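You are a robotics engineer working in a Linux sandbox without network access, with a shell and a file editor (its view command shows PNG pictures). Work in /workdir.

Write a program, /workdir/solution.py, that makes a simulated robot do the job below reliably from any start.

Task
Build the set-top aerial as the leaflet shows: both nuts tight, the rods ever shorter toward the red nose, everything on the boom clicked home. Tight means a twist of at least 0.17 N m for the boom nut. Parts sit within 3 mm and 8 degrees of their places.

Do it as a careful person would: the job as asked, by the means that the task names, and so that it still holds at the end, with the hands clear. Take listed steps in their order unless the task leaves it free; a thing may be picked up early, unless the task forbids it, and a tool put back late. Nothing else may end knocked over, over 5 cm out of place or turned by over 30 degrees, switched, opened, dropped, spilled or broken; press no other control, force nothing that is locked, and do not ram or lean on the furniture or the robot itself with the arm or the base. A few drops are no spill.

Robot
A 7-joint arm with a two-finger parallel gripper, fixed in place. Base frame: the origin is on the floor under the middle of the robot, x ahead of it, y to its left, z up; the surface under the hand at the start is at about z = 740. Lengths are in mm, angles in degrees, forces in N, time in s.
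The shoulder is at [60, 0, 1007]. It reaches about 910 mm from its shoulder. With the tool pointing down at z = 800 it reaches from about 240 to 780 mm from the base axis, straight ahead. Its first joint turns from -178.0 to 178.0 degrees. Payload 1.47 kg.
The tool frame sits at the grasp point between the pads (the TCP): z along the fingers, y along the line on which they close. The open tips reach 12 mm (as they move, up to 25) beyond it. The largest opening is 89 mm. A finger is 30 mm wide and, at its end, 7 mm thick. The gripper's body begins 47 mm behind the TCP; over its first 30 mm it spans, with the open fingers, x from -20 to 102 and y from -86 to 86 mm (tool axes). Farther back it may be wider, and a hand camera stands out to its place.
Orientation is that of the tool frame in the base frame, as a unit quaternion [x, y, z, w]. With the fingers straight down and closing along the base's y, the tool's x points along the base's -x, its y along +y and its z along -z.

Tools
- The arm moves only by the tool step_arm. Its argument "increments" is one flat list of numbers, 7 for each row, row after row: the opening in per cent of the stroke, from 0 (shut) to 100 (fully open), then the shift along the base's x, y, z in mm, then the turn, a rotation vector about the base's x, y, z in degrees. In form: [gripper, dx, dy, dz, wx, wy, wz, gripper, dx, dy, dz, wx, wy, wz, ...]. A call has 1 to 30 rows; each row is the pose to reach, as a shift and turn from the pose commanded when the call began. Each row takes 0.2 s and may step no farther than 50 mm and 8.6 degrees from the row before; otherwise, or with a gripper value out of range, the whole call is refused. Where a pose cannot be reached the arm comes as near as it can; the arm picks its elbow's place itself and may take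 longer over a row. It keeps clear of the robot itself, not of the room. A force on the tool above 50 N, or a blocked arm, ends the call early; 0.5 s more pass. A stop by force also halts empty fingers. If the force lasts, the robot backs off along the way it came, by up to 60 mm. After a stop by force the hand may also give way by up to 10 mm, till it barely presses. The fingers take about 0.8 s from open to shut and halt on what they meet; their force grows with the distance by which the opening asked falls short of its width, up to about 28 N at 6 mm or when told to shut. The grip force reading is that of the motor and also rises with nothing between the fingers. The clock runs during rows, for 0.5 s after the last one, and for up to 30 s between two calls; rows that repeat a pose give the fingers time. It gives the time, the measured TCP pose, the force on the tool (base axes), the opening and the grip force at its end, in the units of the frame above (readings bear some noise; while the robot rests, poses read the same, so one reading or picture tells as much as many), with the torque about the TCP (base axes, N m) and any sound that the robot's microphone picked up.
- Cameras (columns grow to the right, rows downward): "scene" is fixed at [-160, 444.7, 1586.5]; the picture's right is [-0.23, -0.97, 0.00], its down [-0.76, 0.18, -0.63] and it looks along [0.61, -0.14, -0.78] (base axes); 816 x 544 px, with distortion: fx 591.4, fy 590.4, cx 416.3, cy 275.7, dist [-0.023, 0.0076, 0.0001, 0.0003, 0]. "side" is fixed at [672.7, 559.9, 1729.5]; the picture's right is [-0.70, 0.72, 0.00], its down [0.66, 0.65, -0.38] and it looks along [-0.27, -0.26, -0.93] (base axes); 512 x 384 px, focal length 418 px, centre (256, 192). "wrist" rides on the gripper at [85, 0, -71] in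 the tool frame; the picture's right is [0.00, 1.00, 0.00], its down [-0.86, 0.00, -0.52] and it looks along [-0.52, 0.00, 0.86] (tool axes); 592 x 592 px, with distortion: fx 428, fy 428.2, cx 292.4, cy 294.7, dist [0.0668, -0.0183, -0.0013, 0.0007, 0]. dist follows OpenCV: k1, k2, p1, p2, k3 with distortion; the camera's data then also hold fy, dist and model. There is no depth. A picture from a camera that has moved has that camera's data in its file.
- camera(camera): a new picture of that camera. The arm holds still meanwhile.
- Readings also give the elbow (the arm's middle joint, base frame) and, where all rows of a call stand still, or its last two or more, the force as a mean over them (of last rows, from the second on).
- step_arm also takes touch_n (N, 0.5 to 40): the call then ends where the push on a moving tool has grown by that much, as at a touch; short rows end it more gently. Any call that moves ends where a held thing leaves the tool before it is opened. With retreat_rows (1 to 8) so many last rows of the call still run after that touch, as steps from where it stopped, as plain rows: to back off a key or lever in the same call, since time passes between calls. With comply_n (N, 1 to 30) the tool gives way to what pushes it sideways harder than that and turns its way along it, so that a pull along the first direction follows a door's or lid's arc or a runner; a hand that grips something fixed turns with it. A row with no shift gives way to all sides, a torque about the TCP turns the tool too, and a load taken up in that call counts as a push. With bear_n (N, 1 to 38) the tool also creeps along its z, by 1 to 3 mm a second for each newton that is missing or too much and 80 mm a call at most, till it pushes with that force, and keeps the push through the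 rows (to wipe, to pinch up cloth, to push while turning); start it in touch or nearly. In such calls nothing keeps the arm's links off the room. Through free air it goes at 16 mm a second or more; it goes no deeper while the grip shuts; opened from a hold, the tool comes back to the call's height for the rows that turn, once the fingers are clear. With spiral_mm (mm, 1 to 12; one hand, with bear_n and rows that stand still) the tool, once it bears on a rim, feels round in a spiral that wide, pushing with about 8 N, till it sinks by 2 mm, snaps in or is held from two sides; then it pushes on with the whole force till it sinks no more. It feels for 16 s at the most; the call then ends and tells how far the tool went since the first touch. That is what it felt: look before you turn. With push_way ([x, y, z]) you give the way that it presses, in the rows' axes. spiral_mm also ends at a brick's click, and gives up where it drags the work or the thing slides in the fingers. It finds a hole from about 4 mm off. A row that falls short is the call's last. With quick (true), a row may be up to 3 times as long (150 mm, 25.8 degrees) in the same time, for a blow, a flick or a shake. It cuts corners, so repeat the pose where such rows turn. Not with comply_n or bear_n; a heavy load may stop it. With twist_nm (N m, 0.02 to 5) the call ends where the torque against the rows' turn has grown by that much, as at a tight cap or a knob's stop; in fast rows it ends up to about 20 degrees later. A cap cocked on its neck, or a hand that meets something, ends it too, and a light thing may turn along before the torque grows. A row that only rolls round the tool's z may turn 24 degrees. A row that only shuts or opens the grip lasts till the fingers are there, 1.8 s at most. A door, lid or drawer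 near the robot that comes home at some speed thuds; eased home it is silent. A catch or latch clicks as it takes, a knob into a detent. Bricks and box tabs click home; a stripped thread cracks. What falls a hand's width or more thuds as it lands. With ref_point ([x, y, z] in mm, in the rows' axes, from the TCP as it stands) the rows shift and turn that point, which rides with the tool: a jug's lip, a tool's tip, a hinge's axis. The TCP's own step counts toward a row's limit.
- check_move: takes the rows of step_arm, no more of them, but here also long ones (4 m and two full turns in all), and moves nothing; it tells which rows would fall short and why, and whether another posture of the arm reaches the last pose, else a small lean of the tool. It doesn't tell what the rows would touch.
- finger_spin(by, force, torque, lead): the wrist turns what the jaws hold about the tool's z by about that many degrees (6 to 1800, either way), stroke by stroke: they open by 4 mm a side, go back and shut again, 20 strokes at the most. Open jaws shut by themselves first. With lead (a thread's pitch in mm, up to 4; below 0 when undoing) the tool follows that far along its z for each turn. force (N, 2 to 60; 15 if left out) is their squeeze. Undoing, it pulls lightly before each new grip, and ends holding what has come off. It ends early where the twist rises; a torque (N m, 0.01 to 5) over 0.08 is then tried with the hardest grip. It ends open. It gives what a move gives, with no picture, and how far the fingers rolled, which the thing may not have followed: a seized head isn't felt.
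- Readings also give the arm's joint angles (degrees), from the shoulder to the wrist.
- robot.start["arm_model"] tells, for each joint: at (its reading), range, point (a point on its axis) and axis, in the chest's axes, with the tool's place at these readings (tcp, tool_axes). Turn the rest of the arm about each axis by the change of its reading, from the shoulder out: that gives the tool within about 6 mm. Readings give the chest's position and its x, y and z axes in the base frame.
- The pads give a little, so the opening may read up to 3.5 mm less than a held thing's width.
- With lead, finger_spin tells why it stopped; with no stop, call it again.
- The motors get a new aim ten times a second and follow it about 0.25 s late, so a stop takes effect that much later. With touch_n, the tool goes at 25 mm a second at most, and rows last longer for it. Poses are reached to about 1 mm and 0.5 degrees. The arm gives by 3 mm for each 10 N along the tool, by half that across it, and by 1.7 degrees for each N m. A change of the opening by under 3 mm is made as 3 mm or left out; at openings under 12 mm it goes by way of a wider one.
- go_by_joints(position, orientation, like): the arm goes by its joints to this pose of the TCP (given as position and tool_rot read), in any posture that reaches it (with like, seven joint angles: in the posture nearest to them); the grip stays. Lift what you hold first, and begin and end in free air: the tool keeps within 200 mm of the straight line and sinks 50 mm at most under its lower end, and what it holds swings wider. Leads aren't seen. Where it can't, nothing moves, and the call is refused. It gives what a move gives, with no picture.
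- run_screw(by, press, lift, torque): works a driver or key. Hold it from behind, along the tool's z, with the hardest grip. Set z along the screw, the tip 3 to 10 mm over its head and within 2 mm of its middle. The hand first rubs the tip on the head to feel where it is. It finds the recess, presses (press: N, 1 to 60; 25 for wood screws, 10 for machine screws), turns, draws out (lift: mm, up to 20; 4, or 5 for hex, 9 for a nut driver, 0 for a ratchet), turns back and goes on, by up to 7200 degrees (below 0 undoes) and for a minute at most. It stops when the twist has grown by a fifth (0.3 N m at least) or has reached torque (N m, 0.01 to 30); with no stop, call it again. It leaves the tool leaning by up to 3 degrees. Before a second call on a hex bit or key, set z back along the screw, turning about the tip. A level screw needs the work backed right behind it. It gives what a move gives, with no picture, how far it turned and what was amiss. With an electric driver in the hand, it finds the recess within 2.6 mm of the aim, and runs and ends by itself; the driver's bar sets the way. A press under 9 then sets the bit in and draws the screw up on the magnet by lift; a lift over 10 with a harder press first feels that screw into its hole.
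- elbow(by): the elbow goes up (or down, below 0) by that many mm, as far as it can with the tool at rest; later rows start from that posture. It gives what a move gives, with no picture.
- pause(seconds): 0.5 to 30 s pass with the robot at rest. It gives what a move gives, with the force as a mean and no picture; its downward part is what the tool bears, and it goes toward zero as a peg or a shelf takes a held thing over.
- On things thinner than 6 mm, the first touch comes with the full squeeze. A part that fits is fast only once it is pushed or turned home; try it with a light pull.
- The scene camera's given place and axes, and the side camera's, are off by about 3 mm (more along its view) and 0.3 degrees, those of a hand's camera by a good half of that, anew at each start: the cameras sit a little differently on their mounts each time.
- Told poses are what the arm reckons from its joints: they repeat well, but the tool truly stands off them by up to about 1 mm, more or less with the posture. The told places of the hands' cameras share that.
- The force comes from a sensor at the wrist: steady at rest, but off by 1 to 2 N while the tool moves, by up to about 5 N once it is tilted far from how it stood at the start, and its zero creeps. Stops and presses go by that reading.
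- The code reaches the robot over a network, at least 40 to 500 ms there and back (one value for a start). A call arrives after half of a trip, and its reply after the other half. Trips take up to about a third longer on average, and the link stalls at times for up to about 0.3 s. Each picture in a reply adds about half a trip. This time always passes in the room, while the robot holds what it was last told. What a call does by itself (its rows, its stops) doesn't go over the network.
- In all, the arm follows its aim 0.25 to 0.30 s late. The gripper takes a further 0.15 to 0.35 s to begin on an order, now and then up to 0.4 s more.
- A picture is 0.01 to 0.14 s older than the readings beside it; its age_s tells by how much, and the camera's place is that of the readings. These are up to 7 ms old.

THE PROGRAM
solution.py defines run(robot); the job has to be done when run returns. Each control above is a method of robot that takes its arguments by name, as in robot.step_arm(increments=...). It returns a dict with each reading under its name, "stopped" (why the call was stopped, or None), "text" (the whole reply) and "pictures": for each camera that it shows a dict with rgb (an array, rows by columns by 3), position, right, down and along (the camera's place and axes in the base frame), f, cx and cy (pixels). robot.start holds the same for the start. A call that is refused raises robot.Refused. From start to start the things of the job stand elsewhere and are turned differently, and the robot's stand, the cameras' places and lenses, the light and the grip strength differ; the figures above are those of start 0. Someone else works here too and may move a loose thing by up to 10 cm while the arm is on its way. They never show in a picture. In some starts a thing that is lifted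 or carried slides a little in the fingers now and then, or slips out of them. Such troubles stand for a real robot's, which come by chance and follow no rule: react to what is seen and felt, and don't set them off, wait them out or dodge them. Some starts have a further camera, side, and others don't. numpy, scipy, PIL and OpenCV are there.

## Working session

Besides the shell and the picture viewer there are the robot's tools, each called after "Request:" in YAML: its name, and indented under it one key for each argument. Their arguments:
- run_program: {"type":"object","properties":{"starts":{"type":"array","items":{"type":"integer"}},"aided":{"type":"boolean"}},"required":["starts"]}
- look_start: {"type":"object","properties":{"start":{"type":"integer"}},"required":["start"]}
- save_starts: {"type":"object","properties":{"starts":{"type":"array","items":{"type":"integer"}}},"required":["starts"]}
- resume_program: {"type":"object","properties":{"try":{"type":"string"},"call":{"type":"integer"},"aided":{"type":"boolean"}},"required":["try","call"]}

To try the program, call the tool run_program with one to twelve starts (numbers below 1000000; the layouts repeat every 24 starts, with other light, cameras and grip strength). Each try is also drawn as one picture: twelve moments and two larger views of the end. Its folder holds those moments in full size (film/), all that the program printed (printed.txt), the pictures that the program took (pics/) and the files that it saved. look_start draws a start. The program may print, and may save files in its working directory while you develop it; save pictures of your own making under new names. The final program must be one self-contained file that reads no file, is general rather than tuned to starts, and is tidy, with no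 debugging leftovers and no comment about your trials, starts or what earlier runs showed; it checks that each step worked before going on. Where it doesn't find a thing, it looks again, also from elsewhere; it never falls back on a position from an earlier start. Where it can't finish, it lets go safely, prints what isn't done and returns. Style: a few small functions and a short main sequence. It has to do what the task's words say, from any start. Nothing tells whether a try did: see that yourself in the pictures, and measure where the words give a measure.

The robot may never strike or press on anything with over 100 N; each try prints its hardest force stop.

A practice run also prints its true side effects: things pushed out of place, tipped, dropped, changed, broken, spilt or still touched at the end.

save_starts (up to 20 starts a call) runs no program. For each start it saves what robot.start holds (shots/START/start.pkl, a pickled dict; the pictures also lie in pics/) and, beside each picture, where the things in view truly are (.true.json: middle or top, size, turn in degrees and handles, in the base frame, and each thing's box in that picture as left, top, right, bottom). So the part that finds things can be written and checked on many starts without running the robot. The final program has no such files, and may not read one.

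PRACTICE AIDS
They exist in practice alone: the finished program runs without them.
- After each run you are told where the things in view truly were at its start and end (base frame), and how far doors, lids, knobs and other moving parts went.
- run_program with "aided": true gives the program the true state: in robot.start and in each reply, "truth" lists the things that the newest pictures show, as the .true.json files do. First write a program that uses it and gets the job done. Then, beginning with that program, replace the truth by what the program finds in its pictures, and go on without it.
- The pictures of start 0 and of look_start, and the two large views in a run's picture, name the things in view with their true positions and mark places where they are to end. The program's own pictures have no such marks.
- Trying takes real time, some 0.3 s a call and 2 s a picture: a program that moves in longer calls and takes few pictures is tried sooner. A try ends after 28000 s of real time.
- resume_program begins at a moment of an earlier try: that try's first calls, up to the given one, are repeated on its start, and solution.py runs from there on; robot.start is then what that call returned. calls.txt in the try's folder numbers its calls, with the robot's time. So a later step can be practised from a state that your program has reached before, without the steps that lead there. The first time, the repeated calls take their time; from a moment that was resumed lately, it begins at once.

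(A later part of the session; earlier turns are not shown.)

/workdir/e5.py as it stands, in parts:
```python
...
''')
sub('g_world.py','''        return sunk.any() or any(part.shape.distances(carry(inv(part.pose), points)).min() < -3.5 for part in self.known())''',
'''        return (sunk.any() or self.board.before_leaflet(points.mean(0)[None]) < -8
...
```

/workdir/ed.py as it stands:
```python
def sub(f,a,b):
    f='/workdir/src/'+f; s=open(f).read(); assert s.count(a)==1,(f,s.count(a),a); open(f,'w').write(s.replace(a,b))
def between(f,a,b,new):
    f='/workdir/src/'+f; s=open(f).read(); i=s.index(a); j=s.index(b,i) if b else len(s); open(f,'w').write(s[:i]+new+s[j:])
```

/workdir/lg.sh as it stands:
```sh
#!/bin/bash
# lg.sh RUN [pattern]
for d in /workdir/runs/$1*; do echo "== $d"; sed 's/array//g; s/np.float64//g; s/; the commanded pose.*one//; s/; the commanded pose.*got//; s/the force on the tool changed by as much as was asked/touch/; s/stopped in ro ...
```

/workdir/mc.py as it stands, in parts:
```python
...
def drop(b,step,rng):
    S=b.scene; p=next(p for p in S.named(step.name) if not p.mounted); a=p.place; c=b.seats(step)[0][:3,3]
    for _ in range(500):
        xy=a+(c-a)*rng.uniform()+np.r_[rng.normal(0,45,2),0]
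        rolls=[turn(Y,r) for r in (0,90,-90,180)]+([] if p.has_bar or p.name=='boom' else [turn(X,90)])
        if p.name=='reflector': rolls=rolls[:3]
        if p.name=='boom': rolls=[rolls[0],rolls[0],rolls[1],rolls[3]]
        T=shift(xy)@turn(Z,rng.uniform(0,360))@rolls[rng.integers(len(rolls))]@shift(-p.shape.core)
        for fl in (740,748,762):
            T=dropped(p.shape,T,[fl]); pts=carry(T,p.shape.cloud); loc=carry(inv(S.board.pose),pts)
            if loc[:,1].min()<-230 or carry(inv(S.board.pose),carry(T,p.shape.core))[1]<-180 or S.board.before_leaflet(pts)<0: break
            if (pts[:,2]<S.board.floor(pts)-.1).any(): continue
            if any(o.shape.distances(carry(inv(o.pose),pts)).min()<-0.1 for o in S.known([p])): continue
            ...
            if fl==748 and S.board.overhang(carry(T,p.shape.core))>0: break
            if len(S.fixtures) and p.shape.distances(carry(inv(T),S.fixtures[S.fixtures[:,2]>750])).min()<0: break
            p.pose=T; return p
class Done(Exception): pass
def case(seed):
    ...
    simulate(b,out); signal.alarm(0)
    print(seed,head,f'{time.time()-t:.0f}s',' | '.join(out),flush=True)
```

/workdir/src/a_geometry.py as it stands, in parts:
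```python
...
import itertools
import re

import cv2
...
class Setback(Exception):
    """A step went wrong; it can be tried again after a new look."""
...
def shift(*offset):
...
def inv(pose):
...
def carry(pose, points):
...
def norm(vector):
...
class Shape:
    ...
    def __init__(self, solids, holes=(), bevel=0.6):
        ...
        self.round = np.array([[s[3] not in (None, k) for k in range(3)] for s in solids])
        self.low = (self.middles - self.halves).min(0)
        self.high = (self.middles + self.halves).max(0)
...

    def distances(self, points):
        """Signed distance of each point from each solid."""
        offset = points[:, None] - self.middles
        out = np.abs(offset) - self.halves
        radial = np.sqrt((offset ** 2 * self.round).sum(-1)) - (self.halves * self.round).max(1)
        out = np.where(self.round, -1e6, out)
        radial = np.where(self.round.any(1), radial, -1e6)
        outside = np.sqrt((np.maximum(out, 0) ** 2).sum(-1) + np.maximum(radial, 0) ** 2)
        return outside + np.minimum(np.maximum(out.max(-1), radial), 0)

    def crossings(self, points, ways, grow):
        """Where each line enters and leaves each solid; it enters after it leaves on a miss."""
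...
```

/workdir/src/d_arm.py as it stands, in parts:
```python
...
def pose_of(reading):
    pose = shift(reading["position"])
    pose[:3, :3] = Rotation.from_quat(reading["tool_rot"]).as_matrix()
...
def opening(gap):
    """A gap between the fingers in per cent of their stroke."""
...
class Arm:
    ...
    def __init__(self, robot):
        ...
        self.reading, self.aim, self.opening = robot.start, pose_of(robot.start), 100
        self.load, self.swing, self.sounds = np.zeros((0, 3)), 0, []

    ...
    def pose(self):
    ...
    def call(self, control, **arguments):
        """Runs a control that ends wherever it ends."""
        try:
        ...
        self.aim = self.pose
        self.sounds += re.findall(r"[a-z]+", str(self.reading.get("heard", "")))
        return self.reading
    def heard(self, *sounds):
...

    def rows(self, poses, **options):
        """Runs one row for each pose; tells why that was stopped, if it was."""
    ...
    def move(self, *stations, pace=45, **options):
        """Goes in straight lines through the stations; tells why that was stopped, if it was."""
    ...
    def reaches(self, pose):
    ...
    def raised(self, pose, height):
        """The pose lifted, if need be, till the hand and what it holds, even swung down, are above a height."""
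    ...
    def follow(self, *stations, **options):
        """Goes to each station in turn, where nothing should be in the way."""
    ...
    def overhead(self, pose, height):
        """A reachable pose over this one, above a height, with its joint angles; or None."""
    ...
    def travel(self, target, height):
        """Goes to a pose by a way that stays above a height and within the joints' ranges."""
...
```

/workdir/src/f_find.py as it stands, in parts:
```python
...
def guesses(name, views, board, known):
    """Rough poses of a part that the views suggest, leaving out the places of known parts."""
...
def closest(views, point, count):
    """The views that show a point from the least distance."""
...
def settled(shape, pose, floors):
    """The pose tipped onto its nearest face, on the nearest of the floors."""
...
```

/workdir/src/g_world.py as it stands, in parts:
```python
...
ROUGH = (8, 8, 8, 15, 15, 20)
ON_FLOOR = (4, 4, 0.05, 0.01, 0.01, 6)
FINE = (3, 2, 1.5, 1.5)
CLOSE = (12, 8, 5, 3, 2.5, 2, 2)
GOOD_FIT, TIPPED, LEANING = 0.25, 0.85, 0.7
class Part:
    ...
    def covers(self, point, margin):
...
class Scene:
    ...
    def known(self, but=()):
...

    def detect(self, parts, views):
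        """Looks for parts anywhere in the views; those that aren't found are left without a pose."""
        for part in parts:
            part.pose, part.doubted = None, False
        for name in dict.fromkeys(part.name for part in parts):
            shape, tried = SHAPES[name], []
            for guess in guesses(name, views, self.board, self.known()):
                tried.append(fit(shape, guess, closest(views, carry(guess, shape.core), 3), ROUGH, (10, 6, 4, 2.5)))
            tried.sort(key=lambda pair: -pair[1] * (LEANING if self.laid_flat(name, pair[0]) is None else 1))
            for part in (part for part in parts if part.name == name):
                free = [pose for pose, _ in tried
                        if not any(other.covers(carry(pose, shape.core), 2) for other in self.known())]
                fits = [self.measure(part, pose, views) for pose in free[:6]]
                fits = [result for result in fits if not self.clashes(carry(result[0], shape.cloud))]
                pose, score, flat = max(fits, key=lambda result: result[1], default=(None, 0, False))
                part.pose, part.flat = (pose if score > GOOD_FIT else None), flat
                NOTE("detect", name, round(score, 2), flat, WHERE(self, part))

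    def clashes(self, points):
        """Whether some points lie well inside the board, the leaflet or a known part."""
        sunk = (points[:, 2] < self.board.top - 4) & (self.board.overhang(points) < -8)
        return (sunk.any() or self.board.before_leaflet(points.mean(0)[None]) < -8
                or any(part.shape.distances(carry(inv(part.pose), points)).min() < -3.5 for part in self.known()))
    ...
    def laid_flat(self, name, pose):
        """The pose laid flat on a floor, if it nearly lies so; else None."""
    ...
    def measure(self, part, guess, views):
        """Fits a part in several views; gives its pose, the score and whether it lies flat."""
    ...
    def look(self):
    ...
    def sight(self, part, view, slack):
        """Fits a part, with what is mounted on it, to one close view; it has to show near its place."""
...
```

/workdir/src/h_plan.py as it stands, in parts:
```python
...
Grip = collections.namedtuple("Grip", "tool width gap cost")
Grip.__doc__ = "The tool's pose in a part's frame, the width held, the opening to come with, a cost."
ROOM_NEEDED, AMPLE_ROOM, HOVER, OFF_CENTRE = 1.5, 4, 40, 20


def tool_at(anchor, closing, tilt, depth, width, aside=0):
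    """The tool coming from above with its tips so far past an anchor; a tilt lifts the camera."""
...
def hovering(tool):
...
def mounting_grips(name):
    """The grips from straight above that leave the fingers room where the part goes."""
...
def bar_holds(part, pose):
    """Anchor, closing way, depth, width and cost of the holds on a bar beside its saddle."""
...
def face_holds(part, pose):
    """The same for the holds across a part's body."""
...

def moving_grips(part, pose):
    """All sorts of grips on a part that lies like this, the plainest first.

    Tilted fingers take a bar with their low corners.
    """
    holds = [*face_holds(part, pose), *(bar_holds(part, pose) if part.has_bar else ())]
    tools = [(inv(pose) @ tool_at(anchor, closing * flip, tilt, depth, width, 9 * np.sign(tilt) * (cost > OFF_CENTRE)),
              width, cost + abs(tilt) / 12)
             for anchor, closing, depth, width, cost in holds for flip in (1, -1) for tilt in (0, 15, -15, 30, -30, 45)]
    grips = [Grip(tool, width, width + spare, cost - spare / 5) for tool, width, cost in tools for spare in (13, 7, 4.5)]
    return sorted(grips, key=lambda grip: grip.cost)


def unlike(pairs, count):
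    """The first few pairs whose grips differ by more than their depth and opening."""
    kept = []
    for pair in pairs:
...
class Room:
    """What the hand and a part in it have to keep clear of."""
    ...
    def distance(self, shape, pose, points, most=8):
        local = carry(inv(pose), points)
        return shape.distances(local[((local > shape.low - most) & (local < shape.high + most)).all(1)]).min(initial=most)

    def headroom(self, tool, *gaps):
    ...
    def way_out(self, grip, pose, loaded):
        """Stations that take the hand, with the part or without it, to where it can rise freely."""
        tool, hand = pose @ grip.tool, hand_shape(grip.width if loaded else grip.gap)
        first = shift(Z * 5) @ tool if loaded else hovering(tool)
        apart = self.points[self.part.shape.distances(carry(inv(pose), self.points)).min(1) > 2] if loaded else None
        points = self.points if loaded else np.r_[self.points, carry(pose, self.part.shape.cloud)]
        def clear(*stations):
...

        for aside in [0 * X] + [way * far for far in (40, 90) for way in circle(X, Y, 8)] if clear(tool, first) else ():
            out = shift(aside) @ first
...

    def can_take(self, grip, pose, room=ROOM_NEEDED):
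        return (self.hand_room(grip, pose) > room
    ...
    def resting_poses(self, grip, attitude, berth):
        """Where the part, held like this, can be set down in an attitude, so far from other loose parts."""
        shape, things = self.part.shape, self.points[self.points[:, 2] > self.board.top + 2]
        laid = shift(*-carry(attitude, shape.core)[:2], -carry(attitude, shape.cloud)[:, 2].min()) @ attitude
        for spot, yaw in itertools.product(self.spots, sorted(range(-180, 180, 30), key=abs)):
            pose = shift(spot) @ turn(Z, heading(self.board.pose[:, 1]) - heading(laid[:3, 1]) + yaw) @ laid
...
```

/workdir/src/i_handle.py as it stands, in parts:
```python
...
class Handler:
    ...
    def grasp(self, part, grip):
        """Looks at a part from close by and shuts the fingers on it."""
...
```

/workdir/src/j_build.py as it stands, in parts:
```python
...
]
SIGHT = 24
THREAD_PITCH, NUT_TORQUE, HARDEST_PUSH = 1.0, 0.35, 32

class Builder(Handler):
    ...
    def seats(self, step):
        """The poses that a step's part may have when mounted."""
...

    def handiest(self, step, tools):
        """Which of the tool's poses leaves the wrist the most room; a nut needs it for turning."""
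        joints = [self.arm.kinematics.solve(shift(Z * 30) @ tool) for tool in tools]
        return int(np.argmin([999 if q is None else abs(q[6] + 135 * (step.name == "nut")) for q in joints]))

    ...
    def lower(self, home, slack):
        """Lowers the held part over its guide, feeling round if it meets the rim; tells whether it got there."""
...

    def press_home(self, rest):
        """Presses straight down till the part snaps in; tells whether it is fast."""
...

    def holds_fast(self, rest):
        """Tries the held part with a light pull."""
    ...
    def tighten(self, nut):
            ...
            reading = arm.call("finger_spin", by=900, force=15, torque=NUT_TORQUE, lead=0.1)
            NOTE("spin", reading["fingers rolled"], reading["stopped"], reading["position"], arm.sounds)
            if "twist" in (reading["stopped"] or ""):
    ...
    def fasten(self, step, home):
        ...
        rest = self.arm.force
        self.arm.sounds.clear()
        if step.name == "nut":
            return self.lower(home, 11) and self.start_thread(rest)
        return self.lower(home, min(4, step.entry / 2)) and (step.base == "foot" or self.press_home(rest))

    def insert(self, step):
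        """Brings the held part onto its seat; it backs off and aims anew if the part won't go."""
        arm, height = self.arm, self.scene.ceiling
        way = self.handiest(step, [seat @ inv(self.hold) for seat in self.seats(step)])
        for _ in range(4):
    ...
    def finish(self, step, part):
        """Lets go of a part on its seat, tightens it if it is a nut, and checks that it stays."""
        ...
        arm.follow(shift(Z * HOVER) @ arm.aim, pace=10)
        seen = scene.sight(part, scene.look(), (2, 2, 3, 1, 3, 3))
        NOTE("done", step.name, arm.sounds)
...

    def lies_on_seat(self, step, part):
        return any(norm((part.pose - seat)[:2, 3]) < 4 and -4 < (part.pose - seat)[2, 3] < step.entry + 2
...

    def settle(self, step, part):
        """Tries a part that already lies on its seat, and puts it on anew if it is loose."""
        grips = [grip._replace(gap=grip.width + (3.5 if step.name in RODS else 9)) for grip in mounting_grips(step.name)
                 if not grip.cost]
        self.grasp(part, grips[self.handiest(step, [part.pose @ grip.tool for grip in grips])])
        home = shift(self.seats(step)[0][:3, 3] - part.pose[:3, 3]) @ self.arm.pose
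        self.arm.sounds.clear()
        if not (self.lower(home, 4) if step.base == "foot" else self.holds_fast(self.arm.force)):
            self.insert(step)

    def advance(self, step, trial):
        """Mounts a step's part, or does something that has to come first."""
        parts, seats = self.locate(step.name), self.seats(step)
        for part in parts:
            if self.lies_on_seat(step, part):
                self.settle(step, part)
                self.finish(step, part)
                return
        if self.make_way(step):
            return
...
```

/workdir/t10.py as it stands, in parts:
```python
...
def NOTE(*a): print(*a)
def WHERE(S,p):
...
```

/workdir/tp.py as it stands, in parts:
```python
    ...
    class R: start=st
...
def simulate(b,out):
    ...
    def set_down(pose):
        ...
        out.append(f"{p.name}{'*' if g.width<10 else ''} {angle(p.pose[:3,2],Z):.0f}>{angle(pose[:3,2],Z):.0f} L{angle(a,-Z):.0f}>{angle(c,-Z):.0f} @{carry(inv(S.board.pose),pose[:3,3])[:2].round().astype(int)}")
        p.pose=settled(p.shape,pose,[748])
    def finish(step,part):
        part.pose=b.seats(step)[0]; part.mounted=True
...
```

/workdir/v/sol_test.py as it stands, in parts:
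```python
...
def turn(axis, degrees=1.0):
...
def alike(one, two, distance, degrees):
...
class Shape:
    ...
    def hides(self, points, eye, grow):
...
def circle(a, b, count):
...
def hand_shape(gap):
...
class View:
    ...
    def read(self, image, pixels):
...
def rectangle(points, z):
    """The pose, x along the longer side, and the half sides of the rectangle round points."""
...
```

```bash
cd /workdir; ./lg.sh 0 "^ <" 60 | grep -v == | awk '{print $3,$4}' | sed 's/\[.*//' | sort | uniq -c; ./lg.sh 0[12] "pull " 100 | grep -v == | head -40 | awk '{print $3}' | sort | uniq -c; ./lg.sh 0[12] "pressed" 100 | grep -v == | awk '{print $3}' | sort | uniq -c
cat > prof.py <<'E'
import sys; sys.argv=['x']
exec(open('mc.py').read().split("if __name__=='__main__':\n  signal")[0])
import cProfile,pstats
k,n,b,p=case(5); b.make_way=lambda s:False; b.to_do=lambda: [] if p.mounted else [STEPS[n]]
out=[]; cProfile.run('simulate(b,out)','v/prof'); print(out); pstats.Stats('v/prof').sort_stats('cumtime').print_stats(22)
E
OPENBLAS_NUM_THREADS=1 python3 prof.py | cut -c1-150 | tail -30
```

```text
     20 
      4 None None
     14 pop 
    240 snap 
      8 thud 
      1 thud, thud
      1 388.2,
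      1 388.3,
      1 388.5,
      2 388.7,
      4 388.8,
      2 False
     29 True
    243 ['snap']
      4 []
         13008231 function calls (13008228 primitive calls) in 55.278 seconds

   Ordered by: cumulative time
   List reduced from 283 to 22 due to restriction <22>

   ncalls  tottime  percall  cumtime  percall filename:lineno(function)
        1    0.000    0.000   55.280   55.280 {built-in method builtins.exec}
        1    0.000    0.000   55.280   55.280 <string>:1(<module>)
        1    0.000    0.000   55.280   55.280 <string>:23(simulate)
        1    0.000    0.000   55.280   55.280 /workdir/src/j_build.py:219(build)
        2    0.000    0.000   55.280   27.640 /workdir/src/j_build.py:195(advance)
        1    0.002    0.002   55.168   55.168 /workdir/src/i_handle.py:110(rearrange)
        1    0.000    0.000   55.165   55.165 /workdir/src/h_plan.py:228(rearrangement)
        7    0.000    0.000   53.885    7.698 /workdir/src/h_plan.py:73(unlike)
        7    0.007    0.001   53.885    7.698 /workdir/src/h_plan.py:235(<genexpr>)
     2769    0.009    0.000   52.608    0.019 /workdir/src/h_plan.py:149(can_take)
    31243    5.254    0.000   41.174    0.001 /workdir/src/h_plan.py:110(distance)
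      230    0.091    0.000   30.946    0.135 /workdir/src/h_plan.py:130(way_out)
    31454    8.149    0.000   27.225    0.001 /workdir/src/a_geometry.py:115(distances)
     3058    0.012    0.000   26.022    0.009 {built-in method builtins.all}
     2474    0.024    0.000   26.011    0.011 /workdir/src/h_plan.py:137(clear)
    16261    0.081    0.000   25.977    0.002 /workdir/src/h_plan.py:138(<genexpr>)
   465685   25.547    0.000   25.547    0.000 {method 'reduce' of 'numpy.ufunc' objects}
     2781    0.061    0.000   21.707    0.008 /workdir/src/h_plan.py:119(hand_room)
    91429    0.050    0.000   10.717    0.000 {method 'max' of 'numpy.ndarray' objects}
    62926    0.041    0.000    8.403    0.000 {method 'sum' of 'numpy.ndarray' objects}

sed: can't read /workdir/runs/003_start0/log.txt: No such file or directory
sed: can't read /workdir/runs/004_start0/log.txt: No such file or directory
sed: can't read /workdir/runs/005_start22/log.txt: No such file or directory
```

```bash
cd /workdir; python3 - <<'E'
from ed import *
a='a_geometry.py'
between(a,'    def distances(self','    def crossings(','''    def distances(self, points):
        """Signed distance of each point from each solid."""
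        offset = np.ascontiguousarray(points.T[:, None] - self.middles.T[..., None], np.float32)
        halves, is_round = self.halves.T[..., None].astype(np.float32), self.round.T[..., None]
        out = np.abs(offset) - halves
        for k in np.flatnonzero(self.round.any(1)):
            one, two = np.flatnonzero(is_round[:, k])
            out[one, k], out[two, k] = np.hypot(offset[one, k], offset[two, k]) - halves[one, k], -1e6
        return (np.sqrt((np.maximum(out, 0) ** 2).sum(0)) + np.minimum(out.max(0), 0)).T

''')
sub(a,'''        halves, is_round = self.halves.T[..., None].astype(np.float32), self.round.T[..., None]
        out = np.abs(offset) - halves
        for k in np.flatnonzero(self.round.any(1)):
            one, two = np.flatnonzero(is_round[:, k])
            out[one, k], out[two, k] = np.hypot(offset[one, k], offset[two, k]) - halves[one, k], -1e6
''','''        out = np.abs(offset) - self.halves.T[..., None].astype(np.float32)
        for k, one, two in self.cylinders:
            out[one, k], out[two, k] = np.hypot(offset[one, k], offset[two, k]) - self.halves[k, one], -1e6
''')
sub(a,'''        self.low = (self.middles''','''        self.cylinders = [(k, *np.flatnonzero(across)) for k, across in enumerate(self.round) if across.any()]
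        self.low = (self.middles''')
h='h_plan.py'
sub(h,'''        local = carry(inv(pose), points)
        return shape.distances(local[((local > shape.low - most) & (local < shape.high + most)).all(1)]).min(initial=most)
''','''        local = pose[:3, :3].T @ points.T - (pose[:3, 3] @ pose[:3, :3])[:, None]
        near = ((local > shape.low[:, None] - most) & (local < shape.high[:, None] + most)).all(0)
        return shape.distances(local[:, near].T).min(initial=most)
''')
E
OPENBLAS_NUM_THREADS=1 python3 prof.py | cut -c1-150 | tail -30
```

```text
         11944826 function calls (11944823 primitive calls) in 18.344 seconds

   Ordered by: cumulative time
   List reduced from 289 to 22 due to restriction <22>

   ncalls  tottime  percall  cumtime  percall filename:lineno(function)
        1    0.000    0.000   18.345   18.345 {built-in method builtins.exec}
        1    0.000    0.000   18.345   18.345 <string>:1(<module>)
        1    0.000    0.000   18.345   18.345 <string>:23(simulate)
        1    0.000    0.000   18.345   18.345 /workdir/src/j_build.py:219(build)
        2    0.000    0.000   18.345    9.173 /workdir/src/j_build.py:195(advance)
        1    0.002    0.002   18.294   18.294 /workdir/src/i_handle.py:110(rearrange)
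        1    0.000    0.000   18.290   18.290 /workdir/src/h_plan.py:229(rearrangement)
        7    0.000    0.000   17.053    2.436 /workdir/src/h_plan.py:73(unlike)
        7    0.004    0.001   17.053    2.436 /workdir/src/h_plan.py:236(<genexpr>)
     2769    0.005    0.000   15.677    0.006 /workdir/src/h_plan.py:150(can_take)
      230    0.045    0.000    8.764    0.038 /workdir/src/h_plan.py:131(way_out)
     2781    0.022    0.000    6.941    0.002 /workdir/src/h_plan.py:120(hand_room)
     1163    0.397    0.000    6.851    0.006 /workdir/src/d_arm.py:46(solve)
    31243    2.150    0.000    6.688    0.000 /workdir/src/h_plan.py:110(distance)
      944    0.003    0.000    6.196    0.007 /workdir/src/d_arm.py:131(reaches)
     3058    0.007    0.000    5.567    0.002 {built-in method builtins.all}
     2474    0.012    0.000    5.538    0.002 /workdir/src/h_plan.py:138(clear)
    16261    0.047    0.000    5.521    0.000 /workdir/src/h_plan.py:139(<genexpr>)
    31454    3.873    0.000    4.578    0.000 /workdir/src/a_geometry.py:116(distances)
    19309    0.953    0.000    3.958    0.000 /workdir/src/d_arm.py:34(forward)
    21714    0.658    0.000    2.275    0.000 /workdir/src/a_geometry.py:70(turn_between)
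   161961    0.470    0.000    1.659    0.000 /workdir/src/a_geometry.py:36(turn)
```

```bash
cd /workdir; python3 - <<'E'
from ed import *
d='d_arm.py'
sub(d,"self.load, self.swing, self.sounds = np.zeros((0, 3)), 0, []","self.load, self.swing, self.clips = np.zeros((0, 3)), 0, 0")
sub(d,'''        """Runs a control that ends wherever it ends."""''','''        """Runs a control that ends wherever it ends, and counts the clips heard to snap in or pop out."""''')
between(d,'''        self.sounds += re''','''    def rows(''','''        heard = str(self.reading.get("heard", ""))
        self.clips += heard.count("snap") + heard.count("click") - heard.count("pop")
        return self.reading

''')
sub('a_geometry.py','import re\n','')
j='j_build.py'
between(j,'    def press_home(self','    def holds_fast(','''    def press(self, rest):
        """Presses straight down till a clip snaps in, and eases off to a light push; tells whether one did."""
        arm, clips = self.arm, self.arm.clips
        for _ in range(14):
            push = arm.force - rest
            if arm.clips > clips or push[2] > HARDEST_PUSH:
                break
            arm.rows([shift(0.3 * push[0], 0.3 * push[1], -3) @ arm.aim] * 2)
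        snapped = arm.clips > clips
        NOTE("pressed", snapped, push.round(1), arm.pose[:3, 3])
        arm.move(shift(Z * -1.8 * snapped) @ arm.pose, pace=4)
        return snapped

    def press_on(self, part):
        """Checks that a clipped part is in its place, and presses it down with the finger tips."""
        arm, scene, gap = self.arm, self.scene, 12 * (part.name in ("box", "lid"))
        tools = [part.pose @ tool_at(Z * part.shape.high[2], way, 0, 0, gap) for way in (X, -X)]
        tool, arm.opening = tools[self.handiest(part.name, tools)], opening(gap)
        arm.travel(hovering(tool), scene.ceiling)
        part.mounted = False
        scene.sight(part, scene.look(), ON_SEAT)
        rest = arm.force
        arm.move(shift(Z * -3) @ tool, pace=4, touch_n=4)
        self.press(rest)
        arm.follow(hovering(tool), pace=10)
        part.mounted = True

    def secure(self, latest):
        """If a clip was heard to pop, presses on the clipped parts, the nearest first, till it has snapped again."""
        clipped = [part for part in self.scene.known() if part.name in CLIPPED and (part.mounted or part is latest)]
        for part in sorted(clipped, key=lambda part: norm(part.place - latest.place)):
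            if self.arm.clips < len(clipped):
                NOTE("secure", part.name, self.arm.clips, len(clipped))
                self.press_on(part)
                latest.mounted = False
        self.arm.clips = len(clipped)

''')
sub(j,'''    def handiest(self, step, tools):''','''    def handiest(self, name, tools):''')
sub(j,'135 * (step.name == "nut")','135 * (name == "nut")')
sub(j,'self.handiest(step, [seat @','self.handiest(step.name, [seat @')
sub(j,'self.handiest(step, [part.pose @','self.handiest(step.name, [part.pose @')
sub(j,'''reading["position"], arm.sounds)''','''reading["position"])''')
sub(j,'''        self.arm.sounds.clear()
        if step.name == "nut":''','''        if step.name == "nut":''')
sub(j,'''        return self.lower(home, min(4, step.entry / 2)) and (step.base == "foot" or self.press_home(rest))
''','''        return (self.lower(home, min(4, step.entry / 2))
                and (step.name not in CLIPPED or self.press(rest) or self.holds_fast(rest)))
''')
sub(j,'''        self.arm.sounds.clear()
''','')
between(j,'''        seen = scene.sight(part, scene.look(), (2''','''    def lies_on_seat''','''        if scene.sight(part, scene.look(), ON_SEAT)[2, 3] > part.pose[2, 3] + 3:
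            raise Setback("it has not stayed on its seat")
        NOTE("done", step.name, arm.clips)
        self.secure(part)
        part.mounted = True

''')
sub(j,'''SIGHT = 24
''','''CLIPPED = ("lid", *SEATS)
SIGHT = 24
''')
sub('g_world.py','''FINE = (3, 2''','''ON_SEAT = (2, 2, 3, 1, 3, 3)
FINE = (3, 2''')
E
grep -n "sounds\|heard\|re\.[a-z]" src/*.py | grep -v "figure\|score\|where\|sure\."
```

```text
src/c_vision.py:15:        self.focal = np.array([picture["f"], picture.get("fy", picture["f"])], float)
src/c_vision.py:17:        self.dist = np.array(picture.get("dist", np.zeros(5)), float)
src/d_arm.py:99:        heard = str(self.reading.get("heard", ""))
src/d_arm.py:100:        self.clips += heard.count("snap") + heard.count("click") - heard.count("pop")
src/j_build.py:121:        """If a clip was heard to pop, presses on the clipped parts, the nearest first, till it has snapped again."""
```

```bash
cd /workdir; python3 - <<'E'
from ed import *
j='j_build.py'
sub(j,'''        tool, arm.opening = tools[self.handiest(part.name, tools)], opening(gap)
        arm.travel(hovering(tool), scene.ceiling)
        part.mounted = False
''','''        tool, arm.opening, part.mounted = tools[self.handiest(part.name, tools)], opening(gap), False
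        arm.travel(hovering(tool), scene.ceiling)
''')
between(j,'    def secure(self','    def holds_fast(','''    def clipped(self):
        return [part for part in self.scene.parts if part.mounted and part.name in CLIPPED]

    def secure(self, place):
        """If a clip was heard to pop, presses on the clipped parts, the nearest first, till it has snapped again."""
        for part in sorted(self.clipped(), key=lambda part: norm(part.place - place)):
            if self.arm.clips < len(self.clipped()):
                NOTE("secure", part.name, self.arm.clips)
                self.press_on(part)
        self.arm.clips = len(self.clipped())

''')
sub(j,'''        self.secure(part)
        part.mounted = True
''','''        part.mounted = True
        self.secure(part.place)
''')
between(j,'    def settle(self','    def advance(','''    def settle(self, step, part):
        """Tries a part that already lies on its seat, and puts it on anew if it is loose."""
        if step.name in CLIPPED:
            self.press_on(part)
            part.mounted = self.arm.clips >= len(self.clipped())
        if not part.mounted:
            grips = [grip._replace(gap=grip.width + (3.5 if step.name in RODS else 9))
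                     for grip in mounting_grips(step.name) if not grip.cost]
            self.grasp(part, grips[self.handiest(step.name, [part.pose @ grip.tool for grip in grips])])
            home = shift(self.seats(step)[0][:3, 3] - part.pose[:3, 3]) @ self.arm.pose
            if not (self.lower(home, 4) if step.base == "foot" else self.holds_fast(self.arm.force)):
                self.insert(step)
            self.finish(step, part)

''')
sub(j,'''                self.settle(step, part)
                self.finish(step, part)
                return
''','''                self.settle(step, part)
                return
''')
g='g_world.py'
between(g,'    def detect(self','    def clashes(','''    def detect(self, parts, views):
        """Looks for parts anywhere in the views; those that aren't found are left without a pose."""
        last = {part: [] if part.pose is None else [part.pose] for part in parts}
        for part in parts:
            part.pose, part.doubted = None, False
        for name in dict.fromkeys(part.name for part in parts):
            shape, tried = SHAPES[name], []
            for guess in guesses(name, views, self.board, self.known()):
                tried.append(fit(shape, guess, closest(views, carry(guess, shape.core), 3), ROUGH, (10, 6, 4, 2.5)))
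            tried.sort(key=lambda pair: -pair[1] * (LEANING if self.laid_flat(name, pair[0]) is None else 1))
            for part in (part for part in parts if part.name == name):
                free = [pose for pose in last[part] + [pose for pose, _ in tried]
                        if not any(other.covers(carry(pose, shape.core), 2) and other is not self.foot
                                   for other in self.known())]
                fits = [self.measure(part, pose, views) for pose in free[:7]]
                fits = [result for result in fits if any(alike(result[0], pose, 3, 8) for pose in last[part])
                        or not self.clashes(carry(result[0], shape.cloud))]
                pose, score, flat = max(fits, key=lambda result: result[1], default=(None, 0, False))
                part.pose, part.flat = (pose if score > GOOD_FIT else None), flat
                NOTE("detect", name, round(score, 2), flat, WHERE(self, part))

''')
E
sed -n '/def guesses/,/^def closest/p' src/f_find.py
```

```text
def guesses(name, views, board, known):
    """Rough poses of a part that the views suggest, leaving out the places of known parts."""
    finder = {"foot": foot_guesses, "boom": boom_guesses, "reflector": bar_guesses}.get(name, lump_guesses)
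    poses = (bar_guesses if name in RODS else finder)(name, views, board, known)
    return [pose for pose in poses if not any(part.covers(carry(pose, SHAPES[name].core), 1) for part in known)]


def closest(views, point, count):
```

```bash
cd /workdir; python3 - <<'E'
from ed import *
h='h_plan.py'
between(h,'def moving_grips(','def unlike(','''def moving_grips(part, pose):
    """All sorts of grips on a part that lies like this, the plainest first.

    Tilted fingers take a bar, or a low part, with their low corners.
    """
    holds = [*face_holds(part, pose), *(bar_holds(part, pose) if part.has_bar else ())]
    grips = []
    for (anchor, closing, depth, width, cost), flip, tilt in itertools.product(holds, (1, -1), (0, 15, -15, 30, -30, 45)):
        for aside in (9,) if cost > OFF_CENTRE else (0, 12) if abs(tilt) > 20 and 0 <= depth <= 3 else (0,):
            tool = inv(pose) @ tool_at(anchor, closing * flip, tilt, depth, width, aside * np.sign(tilt))
            grips += [Grip(tool, width, width + spare, cost + abs(tilt) / 12 + (aside > 9) - spare / 5)
                      for spare in (13, 7, 4.5)]
    return sorted(grips, key=lambda grip: grip.cost)


''')
s=open('mc.py').read()
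s=s.replace("if p.name=='boom': rolls=[rolls[0],rolls[0],rolls[1],rolls[3]]","if p.name=='boom': rolls=[rolls[0],rolls[0],turn(X,90)]")
s=s.replace("if p.name=='reflector':","if p.name=='pillar': rolls=rolls[:2]\n        if p.name=='reflector':")
s=s.replace("            p.pose=T; return p","""            if any(o.shape.hides(carry(inv(o.pose),pts[::5]),carry(inv(o.pose),pts.mean(0)+Z*5000),0).mean()>(0.5 if not p.has_bar else 0.1) for o in S.known([p])): break
            p.pose=T; return p""")
open('mc.py','w').write(s)
s=open('tp.py').read()
s=s.replace("p.pose=settled(p.shape,pose,[748])","p.pose=settled(p.shape,pose,[748])\n        if p.name in EITHER_WAY_UP and p.pose[2,2]<-.9: p.pose=p.pose@shift(0,0,p.shape.high[2])@turn(X,180)")
open('tp.py','w').write(s)
E
export OPENBLAS_NUM_THREADS=1; timeout 560 python3 mc.py d $(seq 0 2 299) > v/mc0.txt 2>&1 & timeout 560 python3 mc.py d $(seq 1 2 299) > v/mc1.txt 2>&1; wait; cat v/mc0.txt v/mc1.txt | wc -l; cat v/mc0.txt v/mc1.txt | grep -E "FAIL|TIMEOUT|could not|Error" | sed 's/  */ /g; s/\[ /[/g' | cut -c1-200
```

```text
63
16 L12 n9 rod 240 tilt180 u-143 v-63 z755 yaw155 34s rod 140 0>0 L0>0 @[-302 -105] | FAIL rod 240 tilt 180 at [-143. -63. 755.]
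20 L21 n4 nut tilt90 u73 v10 z774 yaw110 6s FAIL nut tilt 90 at [73. 10. 774.]
26 L20 n7 reflector tilt0 u-82 v11 z782 yaw94 240s TIMEOUT
30 L2 n3 nut tilt90 u-61 v9 z774 yaw5 7s FAIL nut tilt 90 at [-61. 9. 774.]
48 L3 n6 lid tilt0 u184 v41 z758 yaw-77 4s rod 180 0>0 L30>30 @[-50 -105] | FAIL lid tilt 0 at [184. 41. 758.]
56 L8 n11 rod 200 tilt90 u-157 v-22 z757 yaw-9 61s rod 140 0>0 L0>0 @[-254 -105] | FAIL rod 200 tilt 90 at [-157. -22. 757.]
17 L17 n13 rod 160 tilt0 u-42 v-10 z780 yaw13 15s FAIL rod 160 tilt 0 at [-42. -10. 780.]
23 L0 n11 rod 200 tilt90 u-74 v45 z771 yaw182 50s FAIL rod 200 tilt 90 at [-74. 45. 771.]
25 L12 n2 boom tilt90 u22 v14 z772 yaw70 26s rod 180 0>0 L0>0 @[-302 -105] | FAIL boom tilt 90 at [22. 14. 772.]
31 L13 n14 rod 140 tilt180 u-55 v-4 z769 yaw1 59s FAIL rod 140 tilt 180 at [-55. -4. 769.]
37 L3 n11 rod 200 tilt90 u-205 v-13 z757 yaw63 52s FAIL rod 200 tilt 90 at [-205. -13. 757.]
43 L12 n10 rod 220 tilt180 u349 v51 z755 yaw-21 240s TIMEOUT
49 L1 n5 box tilt90 u-90 v33 z779 yaw75 3s FAIL box tilt 90 at [-90. 33. 779.]
```

```bash
cd /workdir; cat > mcd.py <<'E'
import sys; A=sys.argv[1:]; sys.argv=['x']
exec(open('mc.py').read().split("if __name__=='__main__':\n  signal")[0])
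ims=[]
for seed in map(int,A):
    k,n,b,p=case(seed); S=b.scene; R=Room(S,p); pose=p.pose; t=time.time()
    g1=R.grips
    g2=[g for g in g1 if R.distance(hand_shape(g.gap),g.tool,p.shape.cloud)>=ROOM_NEEDED and R.distance(hand_shape(g.width),g.tool,p.shape.cloud)>=-1]
    rooms=[R.distance(hand_shape(g.gap),pose@g.tool,R.points) for g in g2]
    g3=[g for g,r in zip(g2,rooms) if r>ROOM_NEEDED]; g4=[g for g in g3[::3] if b.arm.reaches(pose@g.tool)]
    g5=[g for g in g4[::2][:40] if R.way_out(g,pose,False)]; g6=[g for g in g5[:20] if R.way_out(g,pose,True)]
    print(seed,p.name,'grips',len(g1),'own',len(g2),'room',len(g3),f'(best {max(rooms,default=0):.1f})','reach/3',len(g4),'in/2',len(g5),'out',len(g6),f'{time.time()-t:.0f}s',flush=True)
    im=np.full((260,400,3),255,np.uint8)
    for o in sorted(S.known(),key=lambda o:o.pose[2,3])+[p]:
        q=carry(inv(S.board.pose),o.cloud); 
        for u,v,z in q: cv2.circle(im,(int(200+u/2),int(130-v/2)),1,(255,0,0) if o is p else (int(np.clip(220-2.2*(z-748),0,255)),)*3,-1)
    cv2.rectangle(im,(20,49),(380,211),(0,0,255),1); cv2.putText(im,str(seed),(3,14),0,.5,(0,0,0)); ims.append(im)
while len(ims)%4: ims.append(ims[0]*0)
Image.fromarray(np.vstack([np.hstack(ims[i:i+4]) for i in range(0,len(ims),4)])).save('v/p.png')
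E
OPENBLAS_NUM_THREADS=1 python3 mcd.py 16 20 26 30 48 56 17 23 25 31 37 43 49
```

```text
16 rod 240 grips 682 own 646 room 54 (best 8.0) reach/3 18 in/2 9 out 0 1s
20 nut grips 1488 own 1488 room 7 (best 3.7) reach/3 3 in/2 2 out 0 1s
26 reflector grips 15363 own 8472 room 6249 (best 8.0) reach/3 1070 in/2 40 out 0 12s
30 nut grips 1488 own 1488 room 45 (best 6.0) reach/3 4 in/2 2 out 0 1s
48 lid grips 180 own 180 room 9 (best 4.7) reach/3 0 in/2 0 out 0 0s
56 rod 200 grips 1856 own 1728 room 114 (best 8.0) reach/3 15 in/2 8 out 0 3s
17 rod 160 grips 6048 own 5452 room 0 (best -0.3) reach/3 0 in/2 0 out 0 6s
23 rod 200 grips 8028 own 7312 room 0 (best 1.1) reach/3 0 in/2 0 out 0 8s
25 boom grips 252 own 252 room 147 (best 8.0) reach/3 49 in/2 25 out 20 1s
31 rod 140 grips 6048 own 5106 room 0 (best 1.0) reach/3 0 in/2 0 out 0 7s
37 rod 200 grips 1856 own 1728 room 237 (best 8.0) reach/3 79 in/2 39 out 0 3s
43 rod 220 grips 4046 own 3599 room 3365 (best 8.0) reach/3 695 in/2 40 out 0 5s
49 box grips 504 own 504 room 0 (best -1.7) reach/3 0 in/2 0 out 0 0s
```

View /workdir/v/p.png

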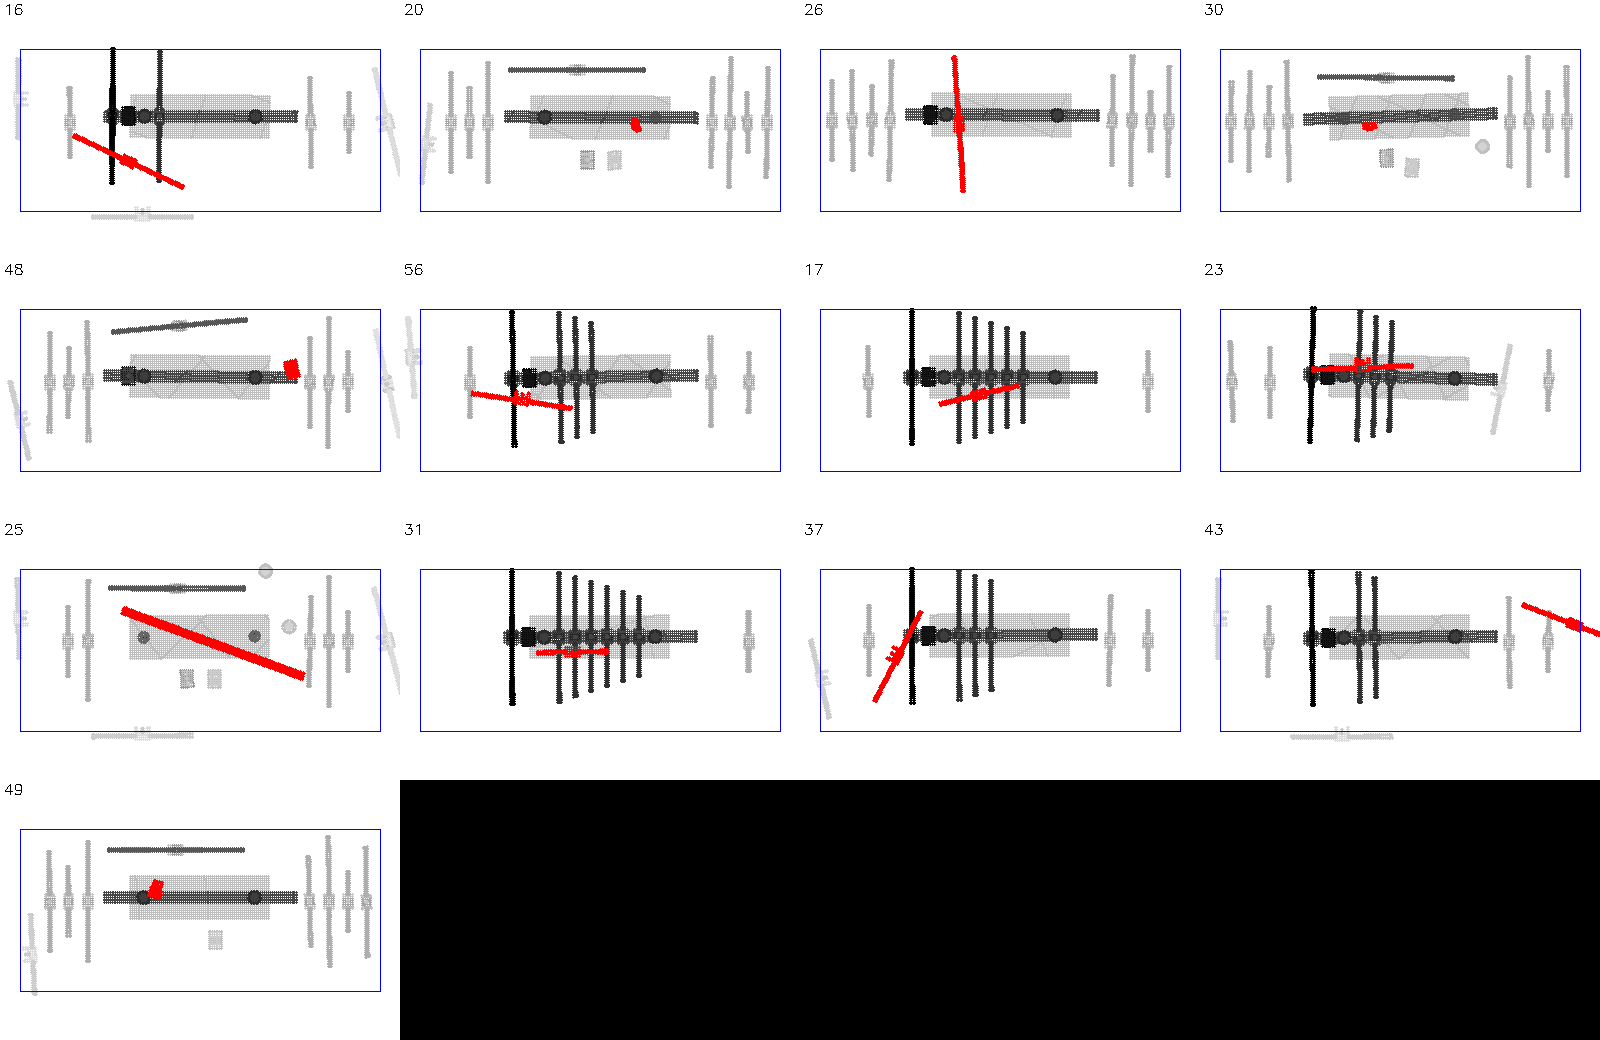

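```bash
cd /workdir; python3 - <<'E'
from ed import *
h='h_plan.py'
sub(h,'''        first = shift(Z * 5) @ tool if loaded else hovering(tool)
''','')
between(h,'        for aside in [0 * X]','    def can_take(','''        for first in (shift(Z * 5) @ tool, shift(Z * 2) @ tool) if loaded else (hovering(tool),):
            for aside in ESCAPES if clear(tool, first) else ():
                out = shift(aside) @ first
                if (clear(first, out, self.arm.raised(out, self.ceiling)) and self.arm.reaches(out)
                        and (top := self.arm.overhead(out, self.ceiling + 30)) and clear(out, top[0])):
                    return first, out
        return None

''')
sub(h,'''HOVER, OFF_CENTRE = 1.5, 4, 40, 20
''','''HOVER, OFF_CENTRE = 1.5, 4, 40, 20
ESCAPES = [0 * X] + [way * far for far in (40, 90, 150) for way in circle(X, Y, 8)]
''')
sub(h,'''        shape, things = self.part.shape, self.points[self.points[:, 2] > self.board.top + 2]
        laid = shift(*-carry(attitude, shape.core)[:2], -carry(attitude, shape.cloud)[:, 2].min()) @ attitude
''','''        shape, support = self.part.shape, BATTEN * (self.part.name == "boom")
        things = self.points[self.points[:, 2] > self.board.top + support + 2]
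        laid = shift(*-carry(attitude, shape.core)[:2], support - carry(attitude, shape.cloud)[:, 2].min()) @ attitude
''')
s=open('mc.py').read()
s=s.replace("mean()>(0.5 if not p.has_bar else 0.1) for o in S.known([p]))","mean()>(0.4 if not p.has_bar else 0.0) for o in S.known([p]))")
open('mc.py','w').write(s)
E
export OPENBLAS_NUM_THREADS=1; timeout 570 python3 mc.py d $(seq 0 2 399) > v/mc0.txt 2>&1 & timeout 570 python3 mc.py d $(seq 1 2 399) > v/mc1.txt 2>&1; wait; cat v/mc0.txt v/mc1.txt | wc -l; cat v/mc0.txt v/mc1.txt | grep -E "FAIL|TIMEOUT|could not|Error" | sed 's/  */ /g; s/\[ /[/g' | cut -c1-200; cat v/mc?.txt | grep "tilt180" | grep -v " rod .* tilt180" | sed 's/  */ /g; s/\[ /[/g' | cut -c1-200
```

```text
381
30 L2 n3 nut tilt90 u-61 v9 z774 yaw5 9s FAIL nut tilt 90 at [-61. 9. 774.]
48 L3 n6 lid tilt0 u184 v41 z758 yaw-77 4s rod 180 0>0 L30>30 @[-50 -105] | FAIL lid tilt 0 at [184. 41. 758.]
56 L8 n11 rod 200 tilt90 u-201 v-6 z757 yaw-79 10s FAIL rod 200 tilt 90 at [-201. -6. 757.]
136 L23 n2 boom tilt90 u-27 v-116 z758 yaw-65 36s FAIL boom tilt 90 at [-27. -116. 758.]
160 L1 n8 rod 260 tilt180 u85 v79 z755 yaw174 14s rod 180 0>0 L45>45 @[-50 -105] | FAIL rod 260 tilt 180 at [85. 79. 755.]
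172 L8 n2 boom tilt90 u-17 v44 z772 yaw-64 68s reflector* 0>0 L0>0 @[70 -105] | FAIL boom tilt 90 at [-17. 44. 772.]
250 L9 n3 nut tilt180 u-26 v48 z766 yaw78 15s FAIL nut tilt 180 at [-26. 48. 766.]
256 L10 n11 rod 200 tilt180 u-207 v-36 z755 yaw-80 5s FAIL rod 200 tilt 180 at [-207. -36. 755.]
264 L2 n6 lid tilt0 u-70 v38 z772 yaw69 2s FAIL lid tilt 0 at [-70. 38. 772.]
266 L9 n3 nut tilt180 u-77 v58 z766 yaw52 15s FAIL nut tilt 180 at [-77. 58. 766.]
286 L7 n6 lid tilt90 u-122 v3 z774 yaw96 2s FAIL lid tilt 90 at [-122. 3. 774.]
290 L6 n6 lid tilt90 u-89 v8 z774 yaw21 3s FAIL lid tilt 90 at [-89. 8. 774.]
324 L11 n3 nut tilt90 u-107 v2 z774 yaw207 6s FAIL nut tilt 90 at [-107. 2. 774.]
332 L10 n2 boom tilt90 u54 v12 z772 yaw-39 34s FAIL boom tilt 90 at [54. 12. 772.]
348 L5 n3 nut tilt0 u18 v8 z770 yaw-22 6s FAIL nut tilt 0 at [18. 8. 770.]
25 L12 n2 boom tilt90 u22 v14 z772 yaw70 40s rod 180 0>0 L0>0 @[-302 -105] | FAIL boom tilt 90 at [22. 14. 772.]
49 L1 n5 box tilt90 u-90 v33 z779 yaw75 3s FAIL box tilt 90 at [-90. 33. 779.]
79 L2 n14 rod 140 tilt90 u-327 v115 z757 yaw47 51s FAIL rod 140 tilt 90 at [-327. 115. 757.]
81 L1 n6 lid tilt180 u-56 v6 z766 yaw209 4s FAIL lid tilt 180 at [-56. 6. 766.]
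207 L2 n4 nut tilt0 u154 v59 z756 yaw127 4s FAIL nut tilt 0 at [154. 59. 756.]
251 L2 n8 rod 260 tilt90 u70 v56 z771 yaw173 101s rod 180 0>0 L30>30 @[-50 -105] | FAIL rod 260 tilt 90 at [70. 56. 771.]
253 L14 n4 nut tilt180 u129 v82 z752 yaw-101 3s FAIL nut tilt 180 at [129. 82. 752.]
305 L7 n11 rod 200 tilt90 u-209 v74 z757 yaw-81 12s FAIL rod 200 tilt 90 at [-209. 74. 757.]
335 L3 n5 box tilt90 u-174 v50 z760 yaw121 2s FAIL box tilt 90 at [-174. 50. 760.]
339 L0 n4 nut tilt90 u134 v13 z774 yaw122 6s FAIL nut tilt 90 at [134. 13. 774.]
393 L16 n6 lid tilt90 u-56 v45 z774 yaw188 5s FAIL lid tilt 90 at [-56. 45. 774.]
397 L21 n6 lid tilt0 u-65 v58 z772 yaw-60 2s FAIL lid tilt 0 at [-65. 58. 772.]
2 L20 n4 nut tilt180 u109 v144 z752 yaw51 2s nut 180>180 L0>0 @[-50 -105] | nut 180>102 L45>33 @[-345 -145] | nut 90>8 L45>37 @[-51 -105]
94 L1 n3 nut tilt180 u-34 v-48 z752 yaw-79 1s nut 180>114 L45>21 @[-58 -105] | nut 90>8 L45>37 @[-51 -105]
168 L9 n4 nut tilt180 u220 v-89 z752 yaw141 2s nut 180>122 L30>28 @[-342 -147] | nut 90>8 L45>37 @[-51 -105]
238 L15 n6 lid tilt180 u-21 v-77 z752 yaw185 1s lid 180>114 L0>66 @[-35 -69] | lid 90>0 L45>45 @[-50 -105]
250 L9 n3 nut tilt180 u-26 v48 z766 yaw78 15s FAIL nut tilt 180 at [-26. 48. 766.]
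266 L9 n3 nut tilt180 u-77 v58 z766 yaw52 15s FAIL nut tilt 180 at [-77. 58. 766.]
67 L18 n6 lid tilt180 u27 v113 z752 yaw61 2s reflector* 0>0 L0>0 @[-50 -105] | lid 180>114 L0>66 @[-281 -105] | lid 90>0 L45>45 @[34 -105]
75 L15 n3 nut tilt180 u-54 v95 z752 yaw19 6s reflector* 0>0 L0>0 @[178 -105] | nut 180>180 L0>0 @[-170 -57] | nut 180>102 L45>33 @[-345 -145] | nut 90>8 L45>37 @[-171 -57]
81 L1 n6 lid tilt180 u-56 v6 z766 yaw209 4s FAIL lid tilt 180 at [-56. 6. 766.]
253 L14 n4 nut tilt180 u129 v82 z752 yaw-101 3s FAIL nut tilt 180 at [129. 82. 752.]
265 L17 n5 box tilt180 u-188 v102 z756 yaw-2 9s rod 240 0>0 L30>30 @[-218 -105] | box 180>102 L30>48 @[-83 -129] | box 90>0 L30>60 @[70 -81]
273 L3 n3 nut tilt180 u104 v-90 z752 yaw92 1s nut 180>114 L45>21 @[-58 -105] | nut 90>8 L45>37 @[-51 -105]
291 L1 n3 nut tilt180 u63 v-36 z752 yaw-47 5s lid 0>0 L30>30 @[-50 -105] | nut 180>180 L0>0 @[46 -105] | nut 180>114 L45>21 @[38 -105] | nut 90>8 L45>37 @[45 -105]
319 L21 n3 nut tilt180 u203 v117 z752 yaw-123 2s nut 180>114 L45>24 @[326 -148] | nut 90>8 L45>37 @[165 -57]
```

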